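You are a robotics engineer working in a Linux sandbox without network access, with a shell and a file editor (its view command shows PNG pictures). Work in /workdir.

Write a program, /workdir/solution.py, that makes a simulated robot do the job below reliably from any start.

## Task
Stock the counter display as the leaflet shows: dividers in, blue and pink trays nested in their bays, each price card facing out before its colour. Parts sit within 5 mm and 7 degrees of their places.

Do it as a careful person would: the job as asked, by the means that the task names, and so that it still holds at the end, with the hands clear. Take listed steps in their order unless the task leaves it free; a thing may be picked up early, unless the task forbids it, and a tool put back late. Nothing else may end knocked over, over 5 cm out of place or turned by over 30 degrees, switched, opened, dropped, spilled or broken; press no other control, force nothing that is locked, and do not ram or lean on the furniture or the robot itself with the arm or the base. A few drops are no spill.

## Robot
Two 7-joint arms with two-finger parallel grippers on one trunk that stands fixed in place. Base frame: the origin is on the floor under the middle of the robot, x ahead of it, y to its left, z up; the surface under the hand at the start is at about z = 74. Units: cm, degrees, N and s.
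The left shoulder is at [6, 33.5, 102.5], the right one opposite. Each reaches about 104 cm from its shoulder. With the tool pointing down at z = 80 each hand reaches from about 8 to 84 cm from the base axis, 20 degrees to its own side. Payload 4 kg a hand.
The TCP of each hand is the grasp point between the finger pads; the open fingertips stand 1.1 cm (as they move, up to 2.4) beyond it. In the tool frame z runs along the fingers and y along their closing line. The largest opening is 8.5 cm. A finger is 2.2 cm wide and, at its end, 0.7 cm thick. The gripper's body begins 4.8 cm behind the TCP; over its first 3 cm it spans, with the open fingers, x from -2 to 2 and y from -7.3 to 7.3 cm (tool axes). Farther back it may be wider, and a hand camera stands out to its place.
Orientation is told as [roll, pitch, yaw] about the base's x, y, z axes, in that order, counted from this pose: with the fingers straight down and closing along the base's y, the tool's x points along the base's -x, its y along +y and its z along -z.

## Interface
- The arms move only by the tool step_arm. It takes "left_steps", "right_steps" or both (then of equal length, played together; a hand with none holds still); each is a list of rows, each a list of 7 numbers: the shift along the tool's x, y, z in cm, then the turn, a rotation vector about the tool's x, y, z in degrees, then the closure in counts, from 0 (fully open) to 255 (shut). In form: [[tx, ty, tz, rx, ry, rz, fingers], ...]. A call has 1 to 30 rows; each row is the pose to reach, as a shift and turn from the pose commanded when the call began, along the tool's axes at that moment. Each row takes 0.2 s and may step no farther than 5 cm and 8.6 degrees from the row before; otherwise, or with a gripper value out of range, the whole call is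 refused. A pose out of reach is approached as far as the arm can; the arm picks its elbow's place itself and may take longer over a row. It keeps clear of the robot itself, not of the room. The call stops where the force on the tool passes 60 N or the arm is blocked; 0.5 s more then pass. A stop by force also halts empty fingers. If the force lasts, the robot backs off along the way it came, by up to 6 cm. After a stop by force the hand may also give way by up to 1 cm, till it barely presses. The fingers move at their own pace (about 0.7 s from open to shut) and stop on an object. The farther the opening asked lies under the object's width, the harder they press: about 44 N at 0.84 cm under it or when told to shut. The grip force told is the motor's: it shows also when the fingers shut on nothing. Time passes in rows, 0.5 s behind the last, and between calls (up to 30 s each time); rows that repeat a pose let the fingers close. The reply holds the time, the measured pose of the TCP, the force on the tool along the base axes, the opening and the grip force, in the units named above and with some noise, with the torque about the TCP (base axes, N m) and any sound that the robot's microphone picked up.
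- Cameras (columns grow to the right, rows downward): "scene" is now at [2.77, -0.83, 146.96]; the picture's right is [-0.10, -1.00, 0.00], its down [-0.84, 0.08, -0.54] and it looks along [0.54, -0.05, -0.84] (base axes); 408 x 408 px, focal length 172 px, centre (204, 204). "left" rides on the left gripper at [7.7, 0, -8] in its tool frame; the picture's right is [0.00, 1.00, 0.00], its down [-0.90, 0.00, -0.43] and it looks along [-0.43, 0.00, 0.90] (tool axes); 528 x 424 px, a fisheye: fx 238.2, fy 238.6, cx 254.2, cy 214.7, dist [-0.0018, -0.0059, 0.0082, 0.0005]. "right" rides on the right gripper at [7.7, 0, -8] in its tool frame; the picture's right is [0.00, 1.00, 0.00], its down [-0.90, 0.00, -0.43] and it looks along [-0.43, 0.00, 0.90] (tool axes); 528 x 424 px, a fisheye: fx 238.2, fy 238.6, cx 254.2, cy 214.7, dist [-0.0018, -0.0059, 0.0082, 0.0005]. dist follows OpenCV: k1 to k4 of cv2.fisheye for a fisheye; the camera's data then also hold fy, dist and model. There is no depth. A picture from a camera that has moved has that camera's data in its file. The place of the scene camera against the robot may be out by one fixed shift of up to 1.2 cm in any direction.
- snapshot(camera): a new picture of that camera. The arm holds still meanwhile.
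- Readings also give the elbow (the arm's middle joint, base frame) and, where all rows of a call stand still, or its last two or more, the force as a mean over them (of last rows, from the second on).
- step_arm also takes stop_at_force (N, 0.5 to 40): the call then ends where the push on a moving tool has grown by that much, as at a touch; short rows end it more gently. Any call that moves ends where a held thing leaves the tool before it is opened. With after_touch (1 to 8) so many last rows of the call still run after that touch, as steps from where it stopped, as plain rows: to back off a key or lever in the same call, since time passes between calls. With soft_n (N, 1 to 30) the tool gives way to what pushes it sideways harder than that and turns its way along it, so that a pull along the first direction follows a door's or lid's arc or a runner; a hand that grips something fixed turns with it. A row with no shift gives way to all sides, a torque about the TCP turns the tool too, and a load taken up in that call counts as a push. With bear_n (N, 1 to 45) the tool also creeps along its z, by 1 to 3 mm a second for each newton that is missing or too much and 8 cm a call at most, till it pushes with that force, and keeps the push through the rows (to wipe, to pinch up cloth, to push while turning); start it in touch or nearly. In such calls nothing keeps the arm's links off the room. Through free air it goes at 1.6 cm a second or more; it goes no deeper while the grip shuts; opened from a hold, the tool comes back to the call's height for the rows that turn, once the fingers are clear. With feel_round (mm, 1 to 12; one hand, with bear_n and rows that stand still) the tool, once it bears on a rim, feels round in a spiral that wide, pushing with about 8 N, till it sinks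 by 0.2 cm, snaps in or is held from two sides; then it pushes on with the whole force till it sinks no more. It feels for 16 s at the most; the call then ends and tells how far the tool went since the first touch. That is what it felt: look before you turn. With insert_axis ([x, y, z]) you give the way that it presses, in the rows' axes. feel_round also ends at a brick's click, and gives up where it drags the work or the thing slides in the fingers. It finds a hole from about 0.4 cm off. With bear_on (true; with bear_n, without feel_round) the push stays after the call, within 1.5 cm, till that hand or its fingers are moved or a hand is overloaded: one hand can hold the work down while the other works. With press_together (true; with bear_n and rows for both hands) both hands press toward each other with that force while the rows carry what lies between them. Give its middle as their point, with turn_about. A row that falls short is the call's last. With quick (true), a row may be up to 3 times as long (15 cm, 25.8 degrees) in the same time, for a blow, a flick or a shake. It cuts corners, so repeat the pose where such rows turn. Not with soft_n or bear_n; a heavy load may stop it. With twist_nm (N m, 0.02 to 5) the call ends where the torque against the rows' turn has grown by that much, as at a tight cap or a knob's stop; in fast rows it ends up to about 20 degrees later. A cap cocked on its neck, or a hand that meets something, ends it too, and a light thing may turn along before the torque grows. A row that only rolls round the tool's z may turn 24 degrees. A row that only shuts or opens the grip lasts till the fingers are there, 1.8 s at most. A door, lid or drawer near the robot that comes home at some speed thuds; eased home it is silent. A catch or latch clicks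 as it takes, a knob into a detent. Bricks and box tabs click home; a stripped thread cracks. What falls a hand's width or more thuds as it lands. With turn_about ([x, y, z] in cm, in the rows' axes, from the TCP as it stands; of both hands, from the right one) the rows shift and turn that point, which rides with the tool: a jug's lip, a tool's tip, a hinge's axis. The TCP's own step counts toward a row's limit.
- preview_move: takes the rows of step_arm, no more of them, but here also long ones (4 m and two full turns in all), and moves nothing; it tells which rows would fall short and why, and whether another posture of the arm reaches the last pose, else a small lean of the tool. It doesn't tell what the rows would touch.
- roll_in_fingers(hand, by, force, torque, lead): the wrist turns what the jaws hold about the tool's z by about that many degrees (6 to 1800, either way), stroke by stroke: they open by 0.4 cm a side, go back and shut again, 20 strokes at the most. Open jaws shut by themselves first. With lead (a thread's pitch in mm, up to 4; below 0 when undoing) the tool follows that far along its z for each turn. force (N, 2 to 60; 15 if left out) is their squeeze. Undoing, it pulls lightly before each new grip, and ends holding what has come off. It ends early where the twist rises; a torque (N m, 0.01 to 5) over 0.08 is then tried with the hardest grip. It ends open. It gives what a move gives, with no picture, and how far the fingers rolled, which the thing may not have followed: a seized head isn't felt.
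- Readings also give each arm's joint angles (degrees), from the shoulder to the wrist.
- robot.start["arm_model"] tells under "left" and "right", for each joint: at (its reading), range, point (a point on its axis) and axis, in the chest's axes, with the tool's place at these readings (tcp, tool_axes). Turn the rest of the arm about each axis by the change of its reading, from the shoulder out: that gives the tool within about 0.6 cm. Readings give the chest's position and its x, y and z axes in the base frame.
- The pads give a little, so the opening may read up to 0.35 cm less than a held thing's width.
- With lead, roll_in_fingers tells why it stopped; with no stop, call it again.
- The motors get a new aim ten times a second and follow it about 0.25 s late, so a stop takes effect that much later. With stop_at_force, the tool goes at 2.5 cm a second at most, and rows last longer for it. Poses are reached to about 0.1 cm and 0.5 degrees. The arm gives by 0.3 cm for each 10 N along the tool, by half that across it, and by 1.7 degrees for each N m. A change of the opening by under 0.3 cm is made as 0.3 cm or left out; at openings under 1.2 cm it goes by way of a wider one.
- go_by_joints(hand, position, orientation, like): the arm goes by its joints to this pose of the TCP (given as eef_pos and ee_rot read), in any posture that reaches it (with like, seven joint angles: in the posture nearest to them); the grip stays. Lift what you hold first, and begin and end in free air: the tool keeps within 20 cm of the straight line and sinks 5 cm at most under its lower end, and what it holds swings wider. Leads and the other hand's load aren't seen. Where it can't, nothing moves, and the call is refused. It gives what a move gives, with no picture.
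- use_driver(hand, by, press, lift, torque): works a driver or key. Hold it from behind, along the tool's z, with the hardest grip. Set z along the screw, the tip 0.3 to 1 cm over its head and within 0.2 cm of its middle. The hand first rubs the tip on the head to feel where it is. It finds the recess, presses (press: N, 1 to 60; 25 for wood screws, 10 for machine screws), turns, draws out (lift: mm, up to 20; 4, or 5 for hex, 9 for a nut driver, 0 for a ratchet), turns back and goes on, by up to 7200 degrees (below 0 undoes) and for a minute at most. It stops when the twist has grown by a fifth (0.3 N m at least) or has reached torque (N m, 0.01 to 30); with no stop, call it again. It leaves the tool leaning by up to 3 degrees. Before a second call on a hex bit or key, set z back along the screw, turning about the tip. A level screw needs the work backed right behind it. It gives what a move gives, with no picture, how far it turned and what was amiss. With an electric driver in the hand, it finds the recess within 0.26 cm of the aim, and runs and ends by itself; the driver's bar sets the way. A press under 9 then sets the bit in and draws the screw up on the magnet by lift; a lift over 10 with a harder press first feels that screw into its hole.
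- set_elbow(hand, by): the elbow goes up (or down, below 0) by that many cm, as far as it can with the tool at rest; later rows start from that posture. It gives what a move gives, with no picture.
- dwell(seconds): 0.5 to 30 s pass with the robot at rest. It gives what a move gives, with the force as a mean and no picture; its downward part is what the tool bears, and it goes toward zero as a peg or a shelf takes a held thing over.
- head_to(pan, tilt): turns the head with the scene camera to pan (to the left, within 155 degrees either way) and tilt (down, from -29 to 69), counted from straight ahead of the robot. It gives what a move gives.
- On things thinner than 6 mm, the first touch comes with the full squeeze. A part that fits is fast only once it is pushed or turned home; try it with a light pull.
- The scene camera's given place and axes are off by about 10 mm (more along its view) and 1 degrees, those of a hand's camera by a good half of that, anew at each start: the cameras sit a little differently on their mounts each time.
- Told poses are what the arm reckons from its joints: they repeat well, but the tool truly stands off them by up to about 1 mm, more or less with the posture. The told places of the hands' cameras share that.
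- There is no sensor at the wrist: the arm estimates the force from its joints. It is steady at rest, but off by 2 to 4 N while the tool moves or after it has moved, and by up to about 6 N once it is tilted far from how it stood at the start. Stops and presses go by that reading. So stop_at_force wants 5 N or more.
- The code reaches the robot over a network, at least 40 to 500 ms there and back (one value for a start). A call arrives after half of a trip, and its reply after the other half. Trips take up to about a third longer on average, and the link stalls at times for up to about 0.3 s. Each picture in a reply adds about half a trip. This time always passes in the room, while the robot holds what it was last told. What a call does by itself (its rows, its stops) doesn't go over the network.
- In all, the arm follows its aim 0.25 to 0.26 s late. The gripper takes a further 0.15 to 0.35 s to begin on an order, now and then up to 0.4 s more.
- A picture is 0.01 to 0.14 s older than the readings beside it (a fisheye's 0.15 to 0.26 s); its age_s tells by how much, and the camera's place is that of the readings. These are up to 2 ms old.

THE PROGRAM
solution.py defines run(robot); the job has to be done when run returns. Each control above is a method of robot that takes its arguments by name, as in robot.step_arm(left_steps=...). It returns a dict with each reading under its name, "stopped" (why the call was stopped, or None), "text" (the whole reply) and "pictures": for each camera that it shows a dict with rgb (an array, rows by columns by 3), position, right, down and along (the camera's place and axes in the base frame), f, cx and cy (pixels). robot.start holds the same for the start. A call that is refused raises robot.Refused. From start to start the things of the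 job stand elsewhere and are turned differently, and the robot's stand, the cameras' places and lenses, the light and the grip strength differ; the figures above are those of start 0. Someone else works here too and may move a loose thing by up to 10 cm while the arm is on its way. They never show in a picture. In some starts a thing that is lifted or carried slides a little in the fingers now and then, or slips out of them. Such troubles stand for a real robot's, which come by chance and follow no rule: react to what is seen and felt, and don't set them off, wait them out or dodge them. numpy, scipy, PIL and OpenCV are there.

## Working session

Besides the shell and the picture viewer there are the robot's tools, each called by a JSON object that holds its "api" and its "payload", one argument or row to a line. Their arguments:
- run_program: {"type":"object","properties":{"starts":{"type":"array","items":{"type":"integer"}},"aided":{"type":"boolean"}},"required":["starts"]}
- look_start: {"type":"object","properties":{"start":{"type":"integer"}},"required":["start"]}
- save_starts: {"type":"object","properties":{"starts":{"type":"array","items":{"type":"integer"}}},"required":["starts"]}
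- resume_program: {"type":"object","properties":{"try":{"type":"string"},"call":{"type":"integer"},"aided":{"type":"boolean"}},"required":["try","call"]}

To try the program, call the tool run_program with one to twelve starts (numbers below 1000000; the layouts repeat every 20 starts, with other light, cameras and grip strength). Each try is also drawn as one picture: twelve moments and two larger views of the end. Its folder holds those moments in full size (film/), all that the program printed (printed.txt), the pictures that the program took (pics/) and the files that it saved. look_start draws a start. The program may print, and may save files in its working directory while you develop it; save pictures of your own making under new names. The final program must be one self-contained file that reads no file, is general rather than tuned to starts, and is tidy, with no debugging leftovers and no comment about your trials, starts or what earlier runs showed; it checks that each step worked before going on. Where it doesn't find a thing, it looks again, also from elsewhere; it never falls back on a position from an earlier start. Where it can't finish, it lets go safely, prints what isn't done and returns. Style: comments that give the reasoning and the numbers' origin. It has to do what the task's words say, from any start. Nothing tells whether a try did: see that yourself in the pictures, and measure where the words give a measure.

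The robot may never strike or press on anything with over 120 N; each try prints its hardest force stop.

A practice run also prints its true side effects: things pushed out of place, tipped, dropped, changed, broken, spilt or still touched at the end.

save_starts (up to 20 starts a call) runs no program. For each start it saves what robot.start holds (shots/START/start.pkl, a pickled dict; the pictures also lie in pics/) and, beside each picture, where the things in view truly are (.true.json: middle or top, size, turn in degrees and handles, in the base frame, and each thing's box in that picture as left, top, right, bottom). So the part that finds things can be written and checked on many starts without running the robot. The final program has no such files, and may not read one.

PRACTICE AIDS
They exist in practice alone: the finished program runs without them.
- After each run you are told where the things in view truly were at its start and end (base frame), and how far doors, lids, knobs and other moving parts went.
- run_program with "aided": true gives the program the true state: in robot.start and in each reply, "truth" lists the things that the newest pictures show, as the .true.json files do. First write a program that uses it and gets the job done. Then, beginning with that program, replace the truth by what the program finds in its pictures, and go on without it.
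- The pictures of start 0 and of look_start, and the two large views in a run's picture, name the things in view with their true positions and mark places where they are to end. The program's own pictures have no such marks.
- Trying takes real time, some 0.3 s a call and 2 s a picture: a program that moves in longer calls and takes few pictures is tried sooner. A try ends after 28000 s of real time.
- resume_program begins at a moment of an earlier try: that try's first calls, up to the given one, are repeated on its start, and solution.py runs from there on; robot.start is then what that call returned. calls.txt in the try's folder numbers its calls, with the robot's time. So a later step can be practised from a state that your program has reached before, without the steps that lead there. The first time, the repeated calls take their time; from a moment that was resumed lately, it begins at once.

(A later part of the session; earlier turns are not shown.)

```bash
cd /workdir && grep -n -v -E "not workable|as much as|shift True" runs/012_start2/log.txt | cut -c1-220 | head -150
```

```text
1:  0     0  overview ((30, 16, 90), (55, 42, 35), (62, 30, 160), (32, 45, 180))
2:  1     0      preview left hand would fall short: row 5, 6, 7 (row 5: joint 6, 7 at its end (1 is at the shoulder); short by 1.7 cm and 101.0 degrees; a
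3:  2     0      preview left hand would fall short: row 6, 7, 8, 9 (row 6: joint 7 at its end (1 is at the shoulder); short by 2.9 cm and 176.0 degrees; a
4:  3     0      preview left hand would fall short: row 2, 3 (row 2: joint 6, 7 at its end (1 is at the shoulder); short by 1.9 cm and 6.0 degrees; anothe
5:  4     0      preview left hand would fall short: row 3, 4, 5 (row 3: joint 6, 7 at its end (1 is at the shoulder); short by 8.4 cm and 25.0 degrees; an
6:  5     0      preview left hand would fall short: row 5, 6, 7 (row 5: joint 6, 7 at its end (1 is at the shoulder); short by 1.4 cm and 93.0 degrees; an
7:  6     0      preview left hand would fall short: row 6, 7, 8, 9 (row 6: joint 6, 7 at its end (1 is at the shoulder); short by 1.7 cm and 123.0 degrees
8:  7     0      preview left hand would fall short: row 3, 4 (row 3: joint 6, 7 at its end (1 is at the shoulder); short by 2.5 cm and 9.0 degrees; anothe
9:  8     0      preview left hand would fall short: row 4, 5, 6 (row 4: joint 6, 7 at its end (1 is at the shoulder); short by 7.6 cm and 27.0 degrees; an
10:  9     0      preview left hand would fall short: row 5, 6, 7 (row 5: joint 6, 7 at its end (1 is at the shoulder); short by 2.4 cm and 109.0 degrees; a
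11: 10     0      preview left hand would fall short: row 6, 7, 8, 9 (row 6: joint 6, 7 at its end (1 is at the shoulder); short by 2.8 cm and 132.0 degrees
12: 11     0      preview left hand would fall short: row 3, 4 (row 3: joint 6, 7 at its end (1 is at the shoulder); short by 9.6 cm and 23.0 degrees; anoth
13: 12     0      preview left hand would fall short: row 3, 4, 5, 6 (row 3: joint 6, 7 at its end (1 is at the shoulder); short by 4.4 cm and 16.0 degrees;
14: 13     0      preview every row is in reach
15: 16     5      preview left hand would fall short: row 5, 6 (row 5: joint 6, 7 at its end (1 is at the shoulder); short by 1.2 cm and 159.0 degrees; anot
16: 17     5      preview left hand would fall short: row 1, 2, 3 (row 1: joint 6, 7 at its end (1 is at the shoulder); short by 2.7 cm and 23.0 degrees; an
17: 18     5      preview left hand would fall short: row 5, 6 (row 5: joint 6, 7 at its end (1 is at the shoulder); short by 2.6 cm and 148.0 degrees; anot
18: 19     5      preview left hand would fall short: row 1, 2, 3 (row 1: joint 6, 7 at its end (1 is at the shoulder); short by 2.8 cm and 15.0 degrees; an
19: 20     5      preview left hand would fall short: row 5, 6 (row 5: joint 6, 7 at its end (1 is at the shoulder); short by 1.8 cm and 175.0 degrees; anot
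20: 21     5      preview left hand would fall short: row 1, 2, 3 (row 1: joint 6, 7 at its end (1 is at the shoulder); short by 8.1 cm and 27.0 degrees; an
21: 22     5      preview left hand would fall short: row 5, 6 (row 5: joint 6, 7 at its end (1 is at the shoulder); short by 3.2 cm and 152.0 degrees; anot
22: 23     5      preview left hand would fall short: row 1, 2, 3, 4 (row 1: joint 6, 7 at its end (1 is at the shoulder); short by 1.9 cm and 9.0 degrees; 
23: 24     5      preview left hand would fall short: row 5, 6 (row 5: joint 6, 7 at its end (1 is at the shoulder); short by 4.0 cm and 138.0 degrees; anot
24: 25     5      preview left hand would fall short: row 2, 3, 4, 5 (row 2: joint 6, 7 at its end (1 is at the shoulder); short by 2.4 cm and 10.0 degrees;
25: 26     5      preview left hand would fall short: row 4, 5 (row 4: joint 6, 7 at its end (1 is at the shoulder); short by 1.9 cm and 128.0 degrees; anot
26: 27     5      preview left hand would fall short: row 1, 2, 3, 4 (row 1: joint 6, 7 at its end (1 is at the shoulder); short by 0.9 cm and 6.0 degrees; 
27: 28     5      preview left hand would fall short: row 4, 5 (row 4: joint 6, 7 at its end (1 is at the shoulder); short by 0.3 cm and 112.0 degrees; anot
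28: 29     5      preview left hand would fall short: row 2, 3, 4 (row 2: joint 6, 7 at its end (1 is at the shoulder); short by 6.5 cm and 28.0 degrees; an
29: 30     5      preview left hand would fall short: row 4, 5 (row 4: joint 6, 7 at its end (1 is at the shoulder); short by 4.0 cm and 143.0 degrees; anot
30: 31     5      preview left hand would fall short: row 1, 2, 3, 4 (row 1: joint 6, 7 at its end (1 is at the shoulder); short by 1.0 cm and 15.0 degrees;
31: 32     5      preview left hand would fall short: row 4, 5 (row 4: joint 6, 7 at its end (1 is at the shoulder); short by 2.4 cm and 120.0 degrees; anot
32: 33     5      preview left hand would fall short: row 2, 3, 4 (row 2: joint 6, 7 at its end (1 is at the shoulder); short by 7.7 cm and 40.0 degrees; an
33: 34     5      preview left hand would fall short: row 5, 6 (row 5: joint 6, 7 at its end (1 is at the shoulder); short by 1.1 cm and 89.0 degrees; anoth
34: 35     5      preview left hand would fall short: row 4, 5, 6 (row 4: joint 6, 7 at its end (1 is at the shoulder); short by 0.5 cm and 12.0 degrees; an
35: 36     5      preview every row is in reach
36: 39    13      preview every row is in reach
37: 42    17      preview every row is in reach
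38: 45    23      preview every row is in reach
39: 47    27  calibrate True display[48.    3.01 73.99  0.   -0.   -0.05] [array([ 0.21,  0.62,  0.04,  0.32,  0.36, -0.1 ]), array([-0.17,  0.17,  0.09, -1.04,  0.3 , -0.21])]
40: 48    27    preview every row is in reach
41: 51    35    preview every row is in reach
42: 54    38    preview every row is in reach
43: 57    43    preview every row is in reach
44: 60    47    preview every row is in reach
45: 63    52    preview every row is in reach
46: 65    57    preview every row is in reach
47: 68    63    preview every row is in reach
48: 71    66    preview every row is in reach
49: 74    71    preview every row is in reach
50: 77    75    preview every row is in reach
51: 80    80    preview every row is in reach
52: 81    85  calibrate True display[48.02  2.97 73.99 -0.   -0.01 -0.09] [array([ 0.63,  0.04, -0.1 , -0.46, -0.18, -0.63]), array([-0.16,  0.25,  0.25, -0.86,  0.24, -0.17])]
53: 81    85  refit divider[34.07  1.92 74.    0.07  0.09 88.43] 8 share 0.94 true-est [ 0.02 -0.02  0.  ] yaw -92.0 tilt 0
54: 81    85  refit divider[29.56  1.27 73.99  0.08  0.1  92.39] 8 share 0.95 true-est [0.03 0.02 0.01] yaw -88.0 tilt 0
55: 81    85  refit divider[25.31  2.1  74.    0.08  0.07 89.82] 8 share 0.90 true-est [0.08 0.   0.  ] yaw 90.0 tilt 0
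56: 81    85  refit blue tray[ 41.62 -43.03  74.01   0.01   0.16  88.1 ] 8 share 1.00 true-est [-0.03 -0.08  0.04] yaw 178.0 tilt 0
57: 81    85  refit blue tray[ 61.44 -21.27  74.01  -0.1   -0.2    9.1 ] 8 share 0.92 true-est [ 0.07 -0.03  0.04] yaw -81.0 tilt 0
58: 81    85  refit blue tray[ 54.92  25.43  73.99  -0.23  -0.23 177.45] 8 share 0.93 true-est [-0.01 -0.02  0.06] yaw -93.0 tilt 0
59: 81    85  refit blue tray[33.52 45.78 73.98 -0.02 -0.03  1.48] 8 share 0.92 true-est [-0.11  0.02  0.07] yaw 92.0 tilt 0
60: 81    85  refit pink tray[ 33.53 -24.56  74.    -0.21  -0.06  14.38] 8 share 0.93 true-est [ 0.08 -0.04  0.05] yaw -76.0 tilt 0
61: 81    85  refit pink tray[34.63 28.12 73.97 -0.02 -0.11 16.23] 8 share 0.88 true-est [-0.03 -0.02  0.08] yaw -74.0 tilt 0
62: 81    85  refit pink tray[59.64 52.34 73.99  0.03 -0.02 23.75] 8 share 0.94 true-est [-0.04  0.06  0.06] yaw -66.0 tilt 0
63: 82    85    preview every row is in reach
64: 85   101    preview right hand would fall short: row 5 (row 5: joint 6, 7 at its end (1 is at the shoulder); short by 0.2 cm and 38.0 degrees; another
65: 86   101    preview right hand would fall short: row 6, 7 (row 6: joint 6, 7 at its end (1 is at the shoulder); short by 0.2 cm and 53.0 degrees; anot
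66: 87   101    preview right hand would fall short: row 3, 4 (row 3: joint 6, 7 at its end (1 is at the shoulder); short by 0.3 cm and 6.0 degrees; anoth
67: 88   101    preview right hand would fall short: row 4, 5, 6 (row 4: joint 6, 7 at its end (1 is at the shoulder); short by 0.8 cm and 21.0 degrees; a
68: 89   101    preview right hand would fall short: row 5 (row 5: joint 6, 7 at its end (1 is at the shoulder); short by 0.8 cm and 37.0 degrees; another
69: 90   101    preview right hand would fall short: row 6, 7 (row 6: joint 6, 7 at its end (1 is at the shoulder); short by 1.0 cm and 51.0 degrees; anot
70: 91   101    preview right hand would fall short: row 4 (row 4: joint 6, 7 at its end (1 is at the shoulder); short by 5.9 cm and 27.0 degrees; another
71: 92   101    preview right hand would fall short: row 4, 5, 6 (row 4: joint 6, 7 at its end (1 is at the shoulder); short by 0.7 cm and 7.0 degrees; an
72: 93   101    preview right hand would fall short: row 5 (row 5: joint 6, 7 at its end (1 is at the shoulder); short by 0.6 cm and 39.0 degrees; another
73: 94   101    preview right hand would fall short: row 3, 4 (row 3: joint 7 at its end (1 is at the shoulder); short by 1.9 cm and 22.0 degrees; another
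74: 95   101    preview right hand would fall short: row 5 (row 5: joint 6, 7 at its end (1 is at the shoulder); short by 0.6 cm and 39.0 degrees; another
75: 96   101    preview right hand would fall short: row 6, 7 (row 6: joint 6, 7 at its end (1 is at the shoulder); short by 0.9 cm and 54.0 degrees; anot
76: 97   101    preview every row is in reach
77: 99   109  refit blue card[ 55.94 -27.17  74.79   0.47  -0.1  156.07] 2 share 0.08 true-est [ 5.55 -9.12  0.01] yaw -67.0 tilt 0
78: 99   109  faces_out False
79: 99   109  refit blue card[ 55.86 -27.33  74.79   0.17   0.78 -23.72] 2 share 0.08 true-est [ 5.61 -8.96  0.01] yaw -67.0 tilt 0
80: 99   109  refit blue card[ 66.16 -34.33  74.8    0.21  -0.8   22.44] 2 share 0.72 true-est [-0.03  0.04 -0.  ] yaw -67.0 tilt 0
81: 99   109  faces_out True
82: 99   109  refit pink card[ 61.39 -36.38  74.78  -0.21   0.81  22.94] 2 share 0.42 true-est [0.08 0.06 0.02] yaw -67.0 tilt 0
83: 99   109  faces_out True
84: 99   109  refit block[ 63.78 -35.28  73.99  -0.     0.    23.  ] 2 share 0.73 true-est [ 0.02 -0.02  0.01] yaw -67.0 tilt 0
85: 99   109  refit block[ 68.39 -33.34  73.99  -0.     0.    23.09] 2 share 0.31 true-est [-4.59 -1.96  0.01] yaw -67.0 tilt 0
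86: 99   109  refit blue card[ 66.13 -34.32  74.81   0.18  -0.48  22.67] 2 share 0.96 true-est [-0.01  0.03 -0.01] yaw -67.0 tilt 0
87: 99   109  overview ((45, 10, 200), (68, 18, 120), (45, 55, 90), (28, 32, 40))
88:100   109      preview every row is in reach
89:103   114      preview every row is in reach
90:106   118      preview every row is in reach
91:109   123      preview every row is in reach
92:112   127      preview every row is in reach
93:115   131      preview every row is in reach
94:118   135      preview every row is in reach
95:121   140      preview every row is in reach
96:124   144    preview every row is in reach
97:126   149    preview every row is in reach
98:129   153    preview right hand would fall short: row 5 (row 5: joint 7 at its end (1 is at the shoulder); short by 0.1 cm and 39.0 degrees; another po
99:130   153    preview right hand would fall short: row 6, 7 (row 6: joint 6, 7 at its end (1 is at the shoulder); short by 0.2 cm and 53.0 degrees; anot
100:131   153    preview right hand would fall short: row 3, 4 (row 3: joint 7 at its end (1 is at the shoulder); short by 0.2 cm and 6.0 degrees; another 
101:132   153    preview right hand would fall short: row 4, 5, 6 (row 4: joint 6, 7 at its end (1 is at the shoulder); short by 0.8 cm and 21.0 degrees; a
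102:133   153    preview right hand would fall short: row 5 (row 5: joint 6, 7 at its end (1 is at the shoulder); short by 0.7 cm and 37.0 degrees; another
103:134   153    preview right hand would fall short: row 6, 7 (row 6: joint 6, 7 at its end (1 is at the shoulder); short by 1.0 cm and 51.0 degrees; anot
104:135   153    preview right hand would fall short: row 4 (row 4: joint 6, 7 at its end (1 is at the shoulder); short by 5.9 cm and 27.0 degrees; another
105:136   153    preview right hand would fall short: row 4, 5, 6 (row 4: joint 6, 7 at its end (1 is at the shoulder); short by 0.7 cm and 7.0 degrees; an
106:137   153    preview right hand would fall short: row 5 (row 5: joint 6, 7 at its end (1 is at the shoulder); short by 0.6 cm and 39.0 degrees; another
107:138   153    preview right hand would fall short: row 3, 4 (row 3: joint 7 at its end (1 is at the shoulder); short by 1.9 cm and 22.0 degrees; another
108:139   153    preview right hand would fall short: row 5 (row 5: joint 6, 7 at its end (1 is at the shoulder); short by 0.6 cm and 39.0 degrees; another
109:140   153    preview right hand would fall short: row 6, 7 (row 6: joint 6, 7 at its end (1 is at the shoulder); short by 0.9 cm and 54.0 degrees; anot
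110:141   153    preview every row is in reach
111:143   160  refit pink card[ 61.41 -36.36  74.78  -0.17   0.47  22.95] 2 share 0.44 true-est [0.07 0.05 0.02] yaw -67.0 tilt 0
112:143   160  faces_out True
113:143   160  refit block[ 63.77 -35.29  73.99  -0.     0.    22.95] 2 share 0.73 true-est [ 0.03 -0.01  0.01] yaw -67.0 tilt 0
114:143   160  refit block[ 68.39 -33.37  73.99   0.     0.    22.73] 2 share 0.38 true-est [-4.59 -1.93  0.01] yaw -67.0 tilt 0
115:143   160  refit blue card[ 66.14 -34.34  74.82   0.24  -0.55  22.72] 2 share 0.95 true-est [-0.02  0.05 -0.02] yaw -67.0 tilt 0
116:143   160  overview ((30, 16, 90), (55, 42, 35), (62, 30, 160), (32, 45, 180))
117:144   160      preview every row is in reach
118:147   165      preview every row is in reach
119:150   169      preview every row is in reach
120:153   175      preview every row is in reach
121:156   179      preview every row is in reach
122:159   184      preview every row is in reach
123:162   188      preview every row is in reach
124:165   194      preview every row is in reach
125:168   198    preview every row is in reach
126:170   202    preview every row is in reach
127:173   207    preview right hand would fall short: row 5 (row 5: joint 6, 7 at its end (1 is at the shoulder); short by 0.2 cm and 38.0 degrees; another
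128:174   207    preview right hand would fall short: row 6, 7 (row 6: joint 6, 7 at its end (1 is at the shoulder); short by 0.2 cm and 53.0 degrees; anot
129:175   207    preview right hand would fall short: row 3, 4 (row 3: joint 7 at its end (1 is at the shoulder); short by 0.2 cm and 6.0 degrees; another 
130:176   207    preview right hand would fall short: row 4, 5, 6 (row 4: joint 6, 7 at its end (1 is at the shoulder); short by 0.8 cm and 21.0 degrees; a
131:177   207    preview right hand would fall short: row 5 (row 5: joint 6, 7 at its end (1 is at the shoulder); short by 0.8 cm and 37.0 degrees; another
132:178   207    preview right hand would fall short: row 6, 7 (row 6: joint 6, 7 at its end (1 is at the shoulder); short by 1.0 cm and 51.0 degrees; anot
133:179   207    preview right hand would fall short: row 4 (row 4: joint 6, 7 at its end (1 is at the shoulder); short by 5.9 cm and 27.0 degrees; another
134:180   207    preview right hand would fall short: row 4, 5, 6 (row 4: joint 6, 7 at its end (1 is at the shoulder); short by 0.7 cm and 7.0 degrees; an
135:181   207    preview right hand would fall short: row 5 (row 5: joint 6, 7 at its end (1 is at the shoulder); short by 0.6 cm and 39.0 degrees; another
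136:182   207    preview right hand would fall short: row 3, 4 (row 3: joint 7 at its end (1 is at the shoulder); short by 1.9 cm and 22.0 degrees; another
137:183   207    preview right hand would fall short: row 5 (row 5: joint 6, 7 at its end (1 is at the shoulder); short by 0.6 cm and 39.0 degrees; another
138:184   207    preview right hand would fall short: row 6, 7 (row 6: joint 6, 7 at its end (1 is at the shoulder); short by 0.9 cm and 54.0 degrees; anot
139:185   207    preview every row is in reach
140:187   214  refit pink card[ 61.4  -36.36  74.77  -0.18   0.79  23.  ] 2 share 0.52 true-est [0.07 0.04 0.03] yaw -67.0 tilt 0
141:187   214  faces_out True
142:187   214  refit block[ 63.79 -35.28  73.99   0.     0.    22.99] 2 share 0.75 true-est [ 0.01 -0.02  0.01] yaw -67.0 tilt 0
143:187   214  refit block[ 68.4  -33.32  73.99  -0.    -0.    23.22] 2 share 0.37 true-est [-4.6  -1.98  0.01] yaw -67.0 tilt 0
144:187   214  refit blue card[ 66.13 -34.32  74.81   0.25  -0.36  22.67] 2 share 0.90 true-est [-0.01  0.03 -0.01] yaw -67.0 tilt 0
145:187   214  refit pink card[ 61.45 -36.34  74.77  -0.04   0.21  23.  ] 2 share 0.60 true-est [0.04 0.04 0.03] yaw -67.0 tilt 0
146:188   214        preview every row is in reach
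147:189   214        preview every row is in reach
148:190   214        preview every row is in reach
149:190   214  choose (divider[25.31  2.1  74.    0.08  0.07 89.82], right, 25, place[  0.  -12.8   2.2], 5.17)
150:191   214      preview every row is in reach
```

```bash
cd /workdir && grep -v -E "preview|not workable|as much as|shift True|refit|faces_out" runs/012_start2/log.txt | cut -c1-260 | tail -n +4 | head -120
```

```text
 99   109  overview ((45, 10, 200), (68, 18, 120), (45, 55, 90), (28, 32, 40))
143   160  overview ((30, 16, 90), (55, 42, 35), (62, 30, 160), (32, 45, 180))
190   214  choose (divider[25.31  2.1  74.    0.08  0.07 89.82], right, 25, place[  0.  -12.8   2.2], 5.17)
204   244    held: slide [-0.09  0.01 -0.02  1.7  -0.24  0.1 ] display [ 0.01  0.01  0.04 -0.03] share 0.76 173 true-est [-0.   -0.04  0.05] yaw 0.0 tilt 0
207   246    held: slide [-0.05 -0.   -0.08  1.6   0.34  0.01] display [-0.05  0.    0.02 -0.02] share 0.81 192 true-est [ 0.01 -0.08 -0.09] yaw 0.0 tilt 2
209   251    shift False off [ 0.04  0.22  0.23  0.4  -0.18  0.15] z 2.34 F [-0.2  1.5  0.7] open 0.29 j [ 97.6 -47.1  59.1   9.6]
213   255  filled [0.09 1.31]
242   261  choose (divider[34.07  1.92 74.    0.07  0.09 88.43], left, 25, place[0.  0.  2.2], 5.27)
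256   289    held: slide [-0.04 -0.01 -0.04 -0.22  0.11 -0.12] display [ 0.05  0.03 -0.07  0.04] share 0.33 75 true-est [-0.    0.01 -0.04] yaw -180.0 tilt 0
256   289  carry_out RAISED Trouble('the divider is not seen in the fingers')
256   289  free_hand
264   309    shift False off [-0.02  0.01  0.34  0.02  0.08  0.29] z 0.05 F [-0.8 -1.5 -0.2] open 0.29 j [ 110.9    2.    32.1 -137.9]
266   313  review [34.1   1.89 74.04]
287   323  choose (divider[29.64  1.3  73.99 -0.04 -0.03 92.41], left, 0, place[0.  0.  2.2], 5.25)
301   351    held: slide [ 0.05  0.06 -0.09  0.04 -0.01  0.16] display [-0.02  0.01  0.03  0.02] share 0.45 101 true-est [-0.04  0.02 -0.08] yaw -180.0 tilt 0
304   354    held: slide [ 0.01  0.02 -0.06  0.19 -0.2  -0.09] display [ 0.02 -0.02  0.01  0.02] share 0.52 126 true-est [-0.05 -0.04 -0.06] yaw -180.0 tilt 0
306   359    shift False off [ 0.07 -0.02  0.25  0.07 -0.39 -0.02] z 2.32 F [-0.6 -1.1  0.8] open 0.29 j [ 88.5  53.   63.6 104.4]
310   363  filled [0.08 0.34]
318   372  choose (divider[34.1   1.93 74.   -0.12 -0.11 88.03], left, 35, place[ 0.  12.8  2.2], 5.31)
337   386  carry_out RAISED NoWay('no clear way for the left hand')
337   386  free_hand
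342   396    shift False off [ 0.01  0.05  0.28  0.   -0.01 -0.03] z 0.00 F [-1.7 -1.9  1. ] open 0.29 j [105.4  69.   67.6 163.6]
344   400  review [34.02  1.99 73.99]
365   413  choose (divider[34.04  1.88 73.99 -0.03 -0.   88.03], left, 5, place[ 0.  12.8  2.2], 5.40)
379   442    held: slide [-0.09 -0.02  0.07 -0.66  3.63 -0.42] display [-0.    0.   -0.04 -0.01] share 0.71 149 true-est [-0.05  0.1  -0.03] yaw 0.0 tilt 4
382   445    held: slide [-0.1  -0.01 -0.08 -0.17  0.66  0.19] display [-0.02 -0.02  0.01 -0.04] share 0.61 125 true-est [ 0.01  0.09 -0.14] yaw 0.0 tilt 1
384   450    shift False off [-0.13  0.07  0.26  0.24  0.37  0.13] z 2.32 F [-3.3 -1.4 -0.2] open 0.29 j [ 92.1  11.8  50.  -30.1]
388   454  filled [0.09 0.27]
393   459  choose (blue tray[ 41.62 -43.03  74.01   0.01   0.16  88.1 ], right, 14, place[0.  6.4 2.2], 4.45)
403   481    held: slide [ 0.09  0.   -0.15  2.07 -0.06  0.07] display [-0.02  0.03  0.07  0.01] share 0.78 122 true-est [ 0.13 -0.11 -0.06] yaw -90.0 tilt 2
405   483    held: slide [ 0.03  0.01 -0.17  0.73  0.22  0.3 ] display [-0.03 -0.02  0.01 -0.01] share 0.80 123 true-est [ 0.18 -0.13 -0.16] yaw -90.0 tilt 0
410   494  filled [0.26 0.56]
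413   494  choose (pink tray[ 33.53 -24.56  74.    -0.21  -0.06  14.38], right, 14, place[ 0.  -6.4  2.2], 4.40)
425   519    held: slide [ 0.06  0.02  0.13  1.68 -0.38 -0.09] display [ 0.05 -0.01 -0.03 -0.01] share 0.87 131 true-est [-0.04 -0.06  0.05] yaw 90.0 tilt 2
427   522    held: slide [ 0.02  0.02 -0.03  0.38 -0.02  0.07] display [-0.   -0.03 -0.04  0.02] share 0.83 130 true-est [-0.03 -0.06  0.05] yaw 90.0 tilt 1
432   533  filled [0.06 0.83]
437   539  choose (blue tray[33.52 45.78 73.98 -0.02 -0.03  1.48], left, 21, place[0.  6.4 2.8], 4.76)
449   564    held: slide [-0.14 -0.03 -0.93 -2.18 -0.11  0.13] display [ 0.03 -0.02  0.06  0.08] share 0.57 84 true-est [-0.1  -0.04  0.06] yaw -90.0 tilt 2
451   566    held: slide [ 0.17  0.   -0.15 -0.41 -0.39 -0.3 ] display [-0.01  0.02  0.01 -0.05] share 0.72 108 true-est [-0.07  0.06 -0.  ] yaw -90.0 tilt 1
451   566  carry_out RAISED Trouble('the blue tray does not go into its place')
451   566  free_hand
457   582    shift False off [ 0.05 -0.    0.33 -0.28  0.1  -0.03] z 0.00 F [-1.7 -0.8  0.3] open 0.36 j [ 90.    7.6  68.4 -80.9]
459   586  review [33.51 45.85 73.99]
480   597  choose (blue tray[33.51 45.99 73.98  0.01 -0.02  0.71], left, 23, place[0.  6.4 2.8], 5.14)
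491   621    held: slide [-0.33 -0.    0.08 -1.57  0.06  0.99] display [-0.   -0.02 -0.02  0.01] share 0.64 113 true-est [-0.07 -0.19  0.08] yaw -90.0 tilt 2
493   624    held: slide [-0.05  0.    0.02 -0.1  -0.03  0.09] display [-0.02  0.    0.02 -0.04] share 0.61 108 true-est [-0.01 -0.19  0.09] yaw -90.0 tilt 0
498   633  filled [0.31 0.62]
503   639  choose (pink tray[34.66 28.21 73.97 -0.06 -0.08 16.06], right, 0, place[ 0.  -6.4  2.8], 4.86)
513   659    held: slide [ 0.05 -0.01  0.03  1.55 -0.23 -0.18] display [-0.    0.01 -0.02 -0.05] share 0.84 125 true-est [-0.03 -0.07  0.06] yaw -90.0 tilt 2
515   661    held: slide [ 0.02  0.01 -0.15  0.53  0.01  0.34] display [-0.02 -0.01 -0.    0.03] share 0.88 121 true-est [ 0.14 -0.01 -0.01] yaw -90.0 tilt 1
520   671  filled [0.17 0.96]
523   671  choose (blue tray[ 54.92  25.43  73.99  -0.23  -0.23 177.45], right, 14, place[0.  6.4 3.4], 5.29)
533   688    held: slide [ 0.08 -0.01 -0.    1.72 -0.19  0.2 ] display [-0.03  0.06  0.01 -0.02] share 0.74 111 true-est [ 0.06 -0.   -0.02] yaw -90.0 tilt 2
535   690    held: slide [ 0.01  0.01 -0.12  0.43  0.18  0.18] display [ 0.02 -0.    0.01  0.01] share 0.77 119 true-est [ 0.12 -0.06 -0.09] yaw -90.0 tilt 1
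540   700  filled [0.29 0.76]
545   707  choose (pink tray[59.64 52.34 73.99  0.03 -0.02 23.75], left, 11, place[ 0.  -6.4  3.4], 6.30)
551   717  carry_out RAISED Trouble('the fingers missed the pink tray')
551   717  free_hand
553   721  review [59.63 52.48 73.99]
573   742  choose (pink tray[63.05 45.16 74.   -0.09 -0.11 22.86], left, 9, place[ 0.  -6.4  3.4], 5.93)
583   767    held: slide [-0.4  -0.    0.12 -1.67  0.5   0.96] display [ 0.06 -0.09 -0.06 -0.07] share 0.72 131 true-est [-0.03 -0.1   0.12] yaw -90.0 tilt 2
585   770    held: slide [-0.04  0.    0.06 -0.02  0.12  0.12] display [-0.   -0.07  0.02 -0.  ] share 0.73 132 true-est [ 0.06 -0.12  0.12] yaw -89.0 tilt 0
590   780  filled [0.36 0.64]
593   780  choose (blue tray[ 61.44 -21.27  74.01  -0.1   -0.2    9.1 ], left, 7, place[0.  6.4 4. ], 5.70)
603   797    held: slide [ 0.09  0.    0.18 -1.58 -0.81 -0.28] display [ 0.   -0.02 -0.02  0.02] share 0.67 104 true-est [-0.04  0.13  0.08] yaw -90.0 tilt 2
605   799    held: slide [-0.   -0.   -0.16 -0.36 -0.04  0.05] display [-0.02  0.04  0.02 -0.  ] share 0.69 105 true-est [-0.02  0.11  0.04] yaw -91.0 tilt 0
610   809  filled [0.43 0.43]
615   814  choose (blue card[ 66.13 -34.32  74.81   0.25  -0.36  22.67], right, 0, place[-10.06   6.4    0.6 ], 4.67)
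634   828  carry_out RAISED NoWay('no clear way for the right hand')
634   828  free_hand
639   837    shift False off [ 0.08  0.03  1.51 -0.07 -0.03  0.32] z 2.04 F [-0.3  0.2  1.7] open 0.16 j [71.  53.8 72.1 83.7]
641   841  review [ 66.23 -34.3   76.03]
663   856    overview ((45, 10, 200), (68, 18, 120), (45, 55, 90), (28, 32, 40))
714   908    overview ((30, 16, 90), (55, 42, 35), (62, 30, 160), (32, 45, 180))
758   963  choose RAISED Trouble('no blue card can be taken')
758   963  free_hand
758   963  overview ((45, 10, 200), (68, 18, 120), (45, 55, 90), (28, 32, 40))
809  1014  overview ((30, 16, 90), (55, 42, 35), (62, 30, 160), (32, 45, 180))
853  1069  choose RAISED Trouble('no blue card can be taken')
853  1069  free_hand
853  1069  overview ((45, 10, 200), (68, 18, 120), (45, 55, 90), (28, 32, 40))
894  1120  overview ((30, 16, 90), (55, 42, 35), (62, 30, 160), (32, 45, 180))
938  1174  choose RAISED Trouble('no blue card can be taken')
938  1174  free_hand
938  1174  overview ((45, 10, 200), (68, 18, 120), (45, 55, 90), (28, 32, 40))
989  1226  overview ((30, 16, 90), (55, 42, 35), (62, 30, 160), (32, 45, 180))
1033  1281  choose RAISED Trouble('no blue card can be taken')
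1033  1281  free_hand
1033  1281  overview ((45, 10, 200), (68, 18, 120), (45, 55, 90), (28, 32, 40))
1060  1312    !! stopped in row 18 (right hand): the arm was blocked; the commanded pose is now the measure [] time: 1312.2 | left_eef_pos: [28.02, 32.03, 107.97] | left_ee_rot: [-0.1, 0.0, 39.8] | left_contact_force: [-0.3, -2.7, -0.7] | left_mean force: [-0.
1060  1312  overview RAISED Trouble('the right hand did not get through')
1064  1319  cpu 67.737845568
```

```bash
cd /workdir && awk '$1>=311 && $1<=338' runs/012_start2/log.txt | cut -c1-230; echo; awk '$1>=611 && $1<=641' runs/012_start2/log.txt | cut -c1-230; echo; awk '$1==1060' runs/012_start2/log.txt | cut -c1-1500
```

```text
311   363        preview every row is in reach
314   372        preview every row is in reach
315   372        preview every row is in reach
316   372        preview left hand would fall short: row 7, 8, 9 (row 7: joint 6, 7 at its end (1 is at the shoulder); short by 1.5 cm and 7.0 degrees; ano
317   372        preview left hand would fall short: row 7, 8, 9 (row 7: joint 6, 7 at its end (1 is at the shoulder); short by 2.9 cm and 13.0 degrees; an
318   372        preview every row is in reach
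318   372  choose (divider[34.1   1.93 74.   -0.12 -0.11 88.03], left, 35, place[ 0.  12.8  2.2], 5.31)
319   372      preview every row is in reach
321   378    refit divider[34.07  1.98 74.01 -0.01  0.01 88.03] 1 share 0.90 true-est [ 0.03  0.02 -0.01] yaw -92.0 tilt 0
325   386    shift True off [ 0.   -0.02  0.06  0.1  -0.    0.  ] z 7.06 F [-1.4 -1.2 -1.1] open 0.29 j [102.2  61.   73.7 168.3]
326   386      preview left hand would fall short: row 6, 7, 8, 9 (row 6: joint 6, 7 at its end (1 is at the shoulder); short by 1.5 cm and 144.0 degrees
327   386      preview left hand would fall short: row 6, 7, 8, 9 (row 6: joint 6, 7 at its end (1 is at the shoulder); short by 1.6 cm and 152.0 degrees
328   386      preview left hand would fall short: row 2, 3, 4, 5 (row 2: joint 6, 7 at its end (1 is at the shoulder); short by 1.5 cm and 7.0 degrees; 
329   386      preview left hand would fall short: row 2, 3, 4, 5 (row 2: joint 6, 7 at its end (1 is at the shoulder); short by 2.9 cm and 13.0 degrees;
330   386      preview left hand would fall short: row 6, 7, 8, 9 (row 6: joint 6, 7 at its end (1 is at the shoulder); short by 1.9 cm and 124.0 degrees
331   386      preview left hand would fall short: row 6, 7, 8, 9 (row 6: joint 6, 7 at its end (1 is at the shoulder); short by 2.1 cm and 134.0 degrees
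332   386      preview left hand would fall short: row 2, 3, 4 (row 2: joint 6, 7 at its end (1 is at the shoulder); short by 1.2 cm and 7.0 degrees; ano
333   386      preview left hand would fall short: row 3, 4, 5, 6 (row 3: joint 6, 7 at its end (1 is at the shoulder); short by 3.4 cm and 18.0 degrees;
334   386      preview left hand would fall short: row 6, 7, 8, 9 (row 6: joint 6, 7 at its end (1 is at the shoulder); short by 1.5 cm and 162.0 degrees
335   386      preview left hand would fall short: row 6, 7, 8, 9 (row 6: joint 6, 7 at its end (1 is at the shoulder); short by 1.6 cm and 170.0 degrees
336   386      preview left hand would fall short: row 2, 3, 4, 5, 6 (row 2: joint 6, 7 at its end (1 is at the shoulder); short by 3.6 cm and 7.0 degree
337   386      preview left hand would fall short: row 2, 3, 4, 5, 6 (row 2: joint 6, 7 at its end (1 is at the shoulder); short by 5.4 cm and 11.0 degre
337   386  carry_out RAISED NoWay('no clear way for the left hand')
337   386  free_hand
338   389    shift True off [ 0.  0.  0. -0.  0.  0.] z 7.06 F [-1.5 -1.1 -1.1] open 0.29 j [102.2  61.   73.7 168.3]

611   809        preview every row is in reach
613   814        preview every row is in reach
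614   814        preview every row is in reach
615   814        preview every row is in reach
615   814  choose (blue card[ 66.13 -34.32  74.81   0.25  -0.36  22.67], right, 0, place[-10.06   6.4    0.6 ], 4.67)
616   814      preview every row is in reach
618   820    refit blue card[ 66.18 -34.35  74.81   0.3   -0.63  22.78] 1 share 0.93 true-est [-0.06  0.07 -0.01] yaw -67.0 tilt 0
622   828    shift True off [-0.05  0.    0.   -0.    0.    0.  ] z 7.00 F [0.6 0.4 1. ] open 0.16 j [68.6 51.3 77.1 85. ]
623   828      preview right hand would fall short: row 4, 5 (row 4: joint 1 at its end (1 is at the shoulder); short by 15.4 cm and 7.0 degrees; another
624   828      preview right hand would fall short: row 3, 4, 5 (row 3: joint 1 at its end (1 is at the shoulder); short by 0.5 cm and 0.0 degrees; anoth
625   828      preview right hand would fall short: row 5, 6, 7, 8, 9, 10 (row 5: joint 6, 7 at its end (1 is at the shoulder); short by 4.7 cm and 31.0 
626   828      preview right hand would fall short: row 8, 9, 10, 11 (row 8: joint 1 at its end (1 is at the shoulder); short by 5.8 cm and 41.0 degrees;
627   828      preview right hand would fall short: row 5, 6, 7, 8, 9, 10 (row 5: joint 6, 7 at its end (1 is at the shoulder); short by 6.5 cm and 42.0 
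628   828      preview right hand would fall short: row 7, 8, 9, 10, 11 (row 7: joint 1 at its end (1 is at the shoulder); short by 0.4 cm and 2.0 degree
629   828      preview right hand would fall short: row 5, 6, 7 (row 5: joint 1 at its end (1 is at the shoulder); short by 6.3 cm and 3.0 degrees; anoth
630   828      preview right hand would fall short: row 5, 6, 7 (row 5: joint 1 at its end (1 is at the shoulder); short by 5.2 cm and 2.0 degrees; anoth
631   828      preview right hand would fall short: row 5, 7, 8, 9, 10 (row 5: joint 6, 7 at its end (1 is at the shoulder); short by 0.5 cm and 3.0 degr
632   828      preview right hand would fall short: row 8, 9, 10, 11 (row 8: joint 1 at its end (1 is at the shoulder); short by 5.2 cm and 44.0 degrees;
633   828      preview right hand would fall short: row 5, 6, 7, 8, 9, 10 (row 5: joint 6, 7 at its end (1 is at the shoulder); short by 2.4 cm and 16.0 
634   828      preview right hand would fall short: row 8, 9, 10, 11 (row 8: joint 1 at its end (1 is at the shoulder); short by 4.0 cm and 34.0 degrees;
634   828  carry_out RAISED NoWay('no clear way for the right hand')
634   828  free_hand
635   831    shift True off [-0.   -0.   -0.01  0.    0.   -0.  ] z 6.99 F [0.6 0.5 1.1] open 0.16 j [68.6 51.3 77.1 85. ]
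636   831      preview every row is in reach
638   835    shift True off [ 0.06 -0.   -0.01  0.03 -0.13  0.32] z 2.81 F [0.3 0.5 1.2] open 0.16 j [70.7 54.2 73.4 83.6]
639   837      !! stopped in row 6 (right hand): the force on the tool changed by as much as was asked; the  [] 
639   837    shift False off [ 0.08  0.03  1.51 -0.07 -0.03  0.32] z 2.04 F [-0.3  0.2  1.7] open 0.16 j [71.  53.8 72.1 83.7]
641   841  review [ 66.23 -34.3   76.03]

1060  1312    !! stopped in row 18 (right hand): the arm was blocked; the commanded pose is now the measure [] time: 1312.2 | left_eef_pos: [28.02, 32.03, 107.97] | left_ee_rot: [-0.1, 0.0, 39.8] | left_contact_force: [-0.3, -2.7, -0.7] | left_mean force: [-0.27, -2.46, -0.55] | left_moment: [0.47, -0.13, -0.03] | left_opening: 8.52 | left_gripper_force: 0.1 | left_joint angles: [103.8, 27.9, 138.1, 112.2, 161.7, -89.3, -1.9] | left_elbow: [2.79, 13.1, 139.51] | right_eef_pos: [45.04, -55.02, 108.01] | right_ee_rot: [0.2, 0.0, -89.9] | right_contact_force: [-1.1, 1.1, 1.2] | right_mean force: [0.02, 2.4, 0.38] | right_moment: [-0.13, -0.05, -0.2] | right_opening: 8.48 | right_gripper_force: 0.0 | right_joint angles: [105.9, -48.7, 80.6, 79.0, 49.9, 104.0, 76.4] | right_elbow: [15.59, -62.71, 130.7] | right joints allow a turn about the tool's z of: [290.0, -100.0] | the right upper arm leant on something, up to 16 N | chest position: [0.01, 0.03, 102.5] | chest axes: [[1.0, 0.0, -0.0001], [0.0, 1.0, -0.0002], [0.0001, 0.0002, 1.0]] | head pan, tilt: [0.5, 55.9] | stops so far: 1 | stopped in row 18 (right hand): the arm was blocked; the commanded pose is now the measured one
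1060  1312  overview RAISED Trouble('the right hand did not get through')
```

```bash
cd /workdir && for s in 3 4; do echo == $s; grep -v -E "preview|not workable|as much as|shift True|refit|faces_out|held:" runs/012_start$s/log.txt | cut -c1-420 | tail -n +4 | head -60; done
```

```text
== 3
 79   110  choose (divider[ 32.71 -19.63  73.96   0.06   0.11  95.27], right, 0, place[  0.  -12.8   2.2], 4.71)
 98   143    shift False off [ 0.02 -0.11  0.21 -0.08  0.02 -0.01] z 2.33 F [ 0.7  1.  -0.1] open 0.29 j [108.9  35.3  42.1 -37.7]
102   147  filled [0.09 0.15]
206   166  choose (divider[ 25.68 -17.07  73.95   0.13   0.14  93.18], right, 27, place[0.  0.  2.2], 7.17)
229   202  filled [0.07 0.31]
236   211      !!  ['right hand out of reach, approached as far as the arm can: row 5 (row 5: joint 1 at its end (1 is at the shoulder); short by 0.4 cm and 1.0 degrees)'] time: 211.2 | left_eef_pos: [46.79, -2.22, 93.38] | left_ee_rot: [0.4, -33.0, -85.2] | left_contact_force: [-0.3, 0.9, -0.7] | left_moment: [-0.21, 0.11, -0.18] | left_opening: 8.51 | left_gripper_force: 0.0 | left_joint angles: [26.4, 27.5, 1.9, 1
236   211    workable RAISED Trouble('the right hand did not get through')
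236   211  choose RAISED Trouble('the right hand did not get through')
236   211  free_hand
268   221  choose (divider[ 21.77 -14.33  73.95   0.02   0.02  90.22], right, 27, place[ 0.  12.8  2.2], 4.93)
273   233    !!  ['right hand out of reach, approached as far as the arm can: row 19 (row 19: joint 6, 7 at its end (1 is at the shoulder); short by 0.4 cm and 2.0 degrees)'] time: 232.7 | left_eef_pos: [29.89, 43.96, 108.06] | left_ee_rot: [-0.1, -0.1, 119.9] | left_contact_force: [-0.4, 0.5, 0.0] | left_moment: [0.0, -0.01, 0.25] | left_opening: 1.76 | left_gripper_force: 0.0 | left_joint angles: [-8.7, -7.1, 14.0,
273   233  carry_out RAISED Trouble('the right hand did not get through')
273   233  free_hand
273   233  review [ 21.77 -14.33  73.95]
297   255  choose (divider[ 21.78 -14.38  73.96  -0.17  -0.17  90.2 ], left, 0, place[ 0.  12.8  2.2], 4.46)
320   291  filled [0.06 0.2 ]
328   300  choose (blue tray[ 40.06  31.34  73.94   0.05   0.1  100.5 ], left, 21, place[0.  6.4 2.2], 4.33)
346   333  filled [0.11 0.8 ]
352   333  choose (pink tray[29.81  6.85 73.94  0.07  0.02  0.64], left, 21, place[ 0.  -6.4  2.2], 4.90)
372   350  carry_out RAISED NoWay('no clear way for the left hand')
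372   350  free_hand
377   359    shift False off [ 0.01  0.02  0.3   0.02  0.16 -0.13] z 0.02 F [ 1.6 -0.4  0.4] open 0.38 j [ 87.1 -48.9  87.2 -79.4]
379   363  review [29.82  6.88 73.97]
402   372  choose (pink tray[71.92 26.1  73.94 -0.07 -0.06 64.29], left, 7, place[ 0.  -6.4  2.2], 5.41)
419   404  filled [0.18 0.29]
422   404  choose (blue tray[54.13  7.84 73.96  0.18 -0.14  3.38], left, 7, place[0.  6.4 2.8], 5.06)
439   432  filled [0.17 0.85]
446   432  choose (pink tray[29.89  6.86 73.96  0.04 -0.02  0.28], left, 22, place[ 0.  -6.4  2.8], 5.78)
466   449  carry_out RAISED NoWay('no clear way for the left hand')
466   449  free_hand
471   458    shift False off [-0.02  0.03  0.31 -0.    0.16  0.06] z 0.04 F [ 1.9 -1.5  1.1] open 0.38 j [ 80.7 -43.6  90.5 -85.1]
473   461  review [29.82  6.88 73.98]
494   470  choose (pink tray[29.87  6.92 73.95  0.07 -0.01  0.2 ], left, 21, place[ 0.  -6.4  2.8], 4.89)
513   486  carry_out RAISED NoWay('no clear way for the left hand')
513   486  free_hand
518   495    shift False off [-0.03  0.01  0.3   0.01  0.16  0.01] z 0.01 F [1.9 0.6 2.3] open 0.38 j [ 87.  -51.5  89.7 -77.3]
520   499  review [29.83  6.97 73.96]
545   507  choose (pink tray[29.88  6.97 73.95  0.05 -0.02  0.07], left, 22, place[ 0.  -6.4  2.8], 5.78)
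563   543  filled [0.26 0.15]
568   550  choose (blue tray[ 32.43 -62.63  73.96  -0.06   0.08  99.08], right, 16, place[0.  6.4 3.4], 5.87)
585   578  filled [0.15 0.38]
588   578  choose (pink tray[ 32.26 -42.4   73.95  -0.23  -0.1   20.37], right, 18, place[ 0.  -6.4  3.4], 6.52)
606   612  filled [0.26 0.29]
609   612  choose (blue tray[ 54.17 -41.04  73.97  -0.1   -0.1    1.37], right, 35, place[0.  6.4 4. ], 6.48)
626   642  filled [0.2  0.65]
629   642  choose (blue card[ 64.25 -55.81  74.8   -0.23  -1.29 -24.39], right, 0, place[-10.06   6.4    0.6 ], 4.41)
652   681  filled [0.23 1.13]
658   690  choose (pink card[ 59.59 -53.7   74.82   0.03  -0.   -24.43], right, 0, place[-10.06  -6.4    0.6 ], 4.15)
677   724    shift False off [ 0.   -0.01  0.23 -0.28 -0.1   0.23] z 0.81 F [-0.4  0.2 -0.2] open 0.16 j [125.2  49.9  38.   23.6]
681   727  filled [0.31 0.53]
686   740  cpu 50.754785651
== 4
 79   124  choose (divider[ 43.06  -6.49  73.99   0.02   0.04 101.27], right, 0, place[  0.  -12.8   2.2], 4.95)
 98   160    shift False off [-0.08 -0.01  1.24  0.13  0.31 -0.12] z 3.32 F [ 0.5 -0.7  2.5] open 0.29 j [ 80.4   0.8  54.1 -21.2]
103   165    shift False off [-0.02  0.    1.32 -0.14  0.02  0.32] z 3.40 F [-0.9  0.3  1.5] open 0.29 j [ 79.7   1.3  55.2 -21.4]
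108   171    shift False off [-0.04 -0.05  1.36 -0.06 -0.06  0.01] z 3.44 F [-0.5 -1.   1.5] open 0.29 j [ 79.1   1.4  56.  -21.7]
108   171  carry_out RAISED Trouble('the divider does not go into its place')
108   171  free_hand
116   191    shift False off [-0.04 -0.    0.36  0.1   0.06 -0.09] z 0.07 F [-0.7 -1.8  2.3] open 0.29 j [100.2 -20.7  45.  -94.8]
118   195  review [43.06 -6.57 74.06]
139   206  choose (divider[ 31.15 -18.58  73.99  -0.01  -0.02  88.94], right, 27, place[  0.  -12.8   2.2], 5.22)
162   248  filled [0.13 0.27]
188   268  choose (divider[36.82  0.13 73.99  0.06  0.04 96.21], left, 0, place[0.  0.  2.2], 5.78)
211   307  filled [0.07 0.38]
217   317  choose (divider[ 42.71  -6.56  73.98   0.03   0.01 101.23], left, 0, place[ 0.  12.8  2.2], 4.59)
240   356  filled [0.05 0.26]
246   365  choose (blue tray[ 44.33  43.24  73.99   0.07  -0.05 110.41], left, 21, place[0.  6.4 2.2], 4.89)
266   384  carry_out RAISED NoWay('no clear way for the left hand')
266   384  free_hand
271   396    shift False off [ 0.01 -0.02  0.3  -0.2  -0.11  0.08] z 0.01 F [0.9 1.3 1.5] open 0.4 j [ 109.9  -55.3   61.9 -107.3]
273   400  review [44.18 43.23 74.  ]
294   413  choose (blue tray[ 44.22  43.32  73.98   0.    -0.1  110.25], left, 7, place[0.  6.4 2.2], 4.95)
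311   446  filled [0.19 0.96]
316   446  choose (pink tray[39.01 22.39 73.98  0.04 -0.13  5.95], left, 21, place[ 0.  -6.4  2.2], 4.75)
336   466  carry_out RAISED NoWay('no clear way for the left hand')
336   466  free_hand
341   477    shift False off [-0.03  0.01  0.4  -0.01  0.11 -0.05] z 0.08 F [ 1.5 -0.3  1.9] open 0.4 j [ 82.3 -22.2  75.9 -87.4]
343   481  review [38.98 22.42 74.06]
366   498  choose (pink tray[39.02 22.5  73.99  0.05 -0.03  5.72], right, 0, place[ 0.  -6.4  2.2], 5.64)
383   533  filled [0.1  0.49]
386   533  choose (blue tray[ 51.11 -49.19  73.98   0.    -0.02   9.52], right, 0, place[0.  6.4 2.8], 5.46)
404   576  filled [0.42 0.32]
409   582  choose (pink tray[ 43.6  -26.5   73.97  -0.17   0.16 174.66], left, 23, place[ 0.  -6.4  2.8], 6.27)
426   614  carry_out RAISED Trouble('the pink tray does not sit right')
426   614  free_hand
426   614  review [58.68 -8.44 76.75]
464   621    overview ((45, 10, 200), (68, 18, 120), (45, 55, 90), (28, 32, 40))
495   665    overview ((30, 16, 90), (55, 42, 35), (62, 30, 160), (32, 45, 180))
525   709  choose (pink tray[73.09 44.58 74.   -0.05 -0.19 95.8 ], left, 8, place[ 0.  -6.4  2.8], 7.14)
542   744  filled [0.37 3.99]
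547   751  choose (blue tray[ 64.31 -28.52  74.    -0.02  -0.21  -0.1 ], right, 2, place[0.  6.4 3.4], 6.49)
564   783  filled [0.43 0.65]
564   783  choose RAISED Trouble('no pink tray can be taken')
564   783  free_hand
564   783  overview ((45, 10, 200), (68, 18, 120), (45, 55, 90), (28, 32, 40))
597   822  overview ((30, 16, 90), (55, 42, 35), (62, 30, 160), (32, 45, 180))
622   860  choose RAISED Trouble('no pink tray can be taken')
622   860  free_hand
622   860  overview ((45, 10, 200), (68, 18, 120), (45, 55, 90), (28, 32, 40))
655   897  overview ((30, 16, 90), (55, 42, 35), (62, 30, 160), (32, 45, 180))
680   936  choose RAISED Trouble('no pink tray can be taken')
680   936  free_hand
680   936  overview ((45, 10, 200), (68, 18, 120), (45, 55, 90), (28, 32, 40))
713   972  overview ((30, 16, 90), (55, 42, 35), (62, 30, 160), (32, 45, 180))
738  1011  choose RAISED Trouble('no pink tray can be taken')
738  1011  free_hand
738  1011  overview ((45, 10, 200), (68, 18, 120), (45, 55, 90), (28, 32, 40))
771  1048  overview ((30, 16, 90), (55, 42, 35), (62, 30, 160), (32, 45, 180))
796  1086  choose RAISED Trouble('no pink tray can be taken')
796  1086  free_hand
796  1086  overview ((45, 10, 200), (68, 18, 120), (45, 55, 90), (28, 32, 40))
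829  1123  overview ((30, 16, 90), (55, 42, 35), (62, 30, 160), (32, 45, 180))
```

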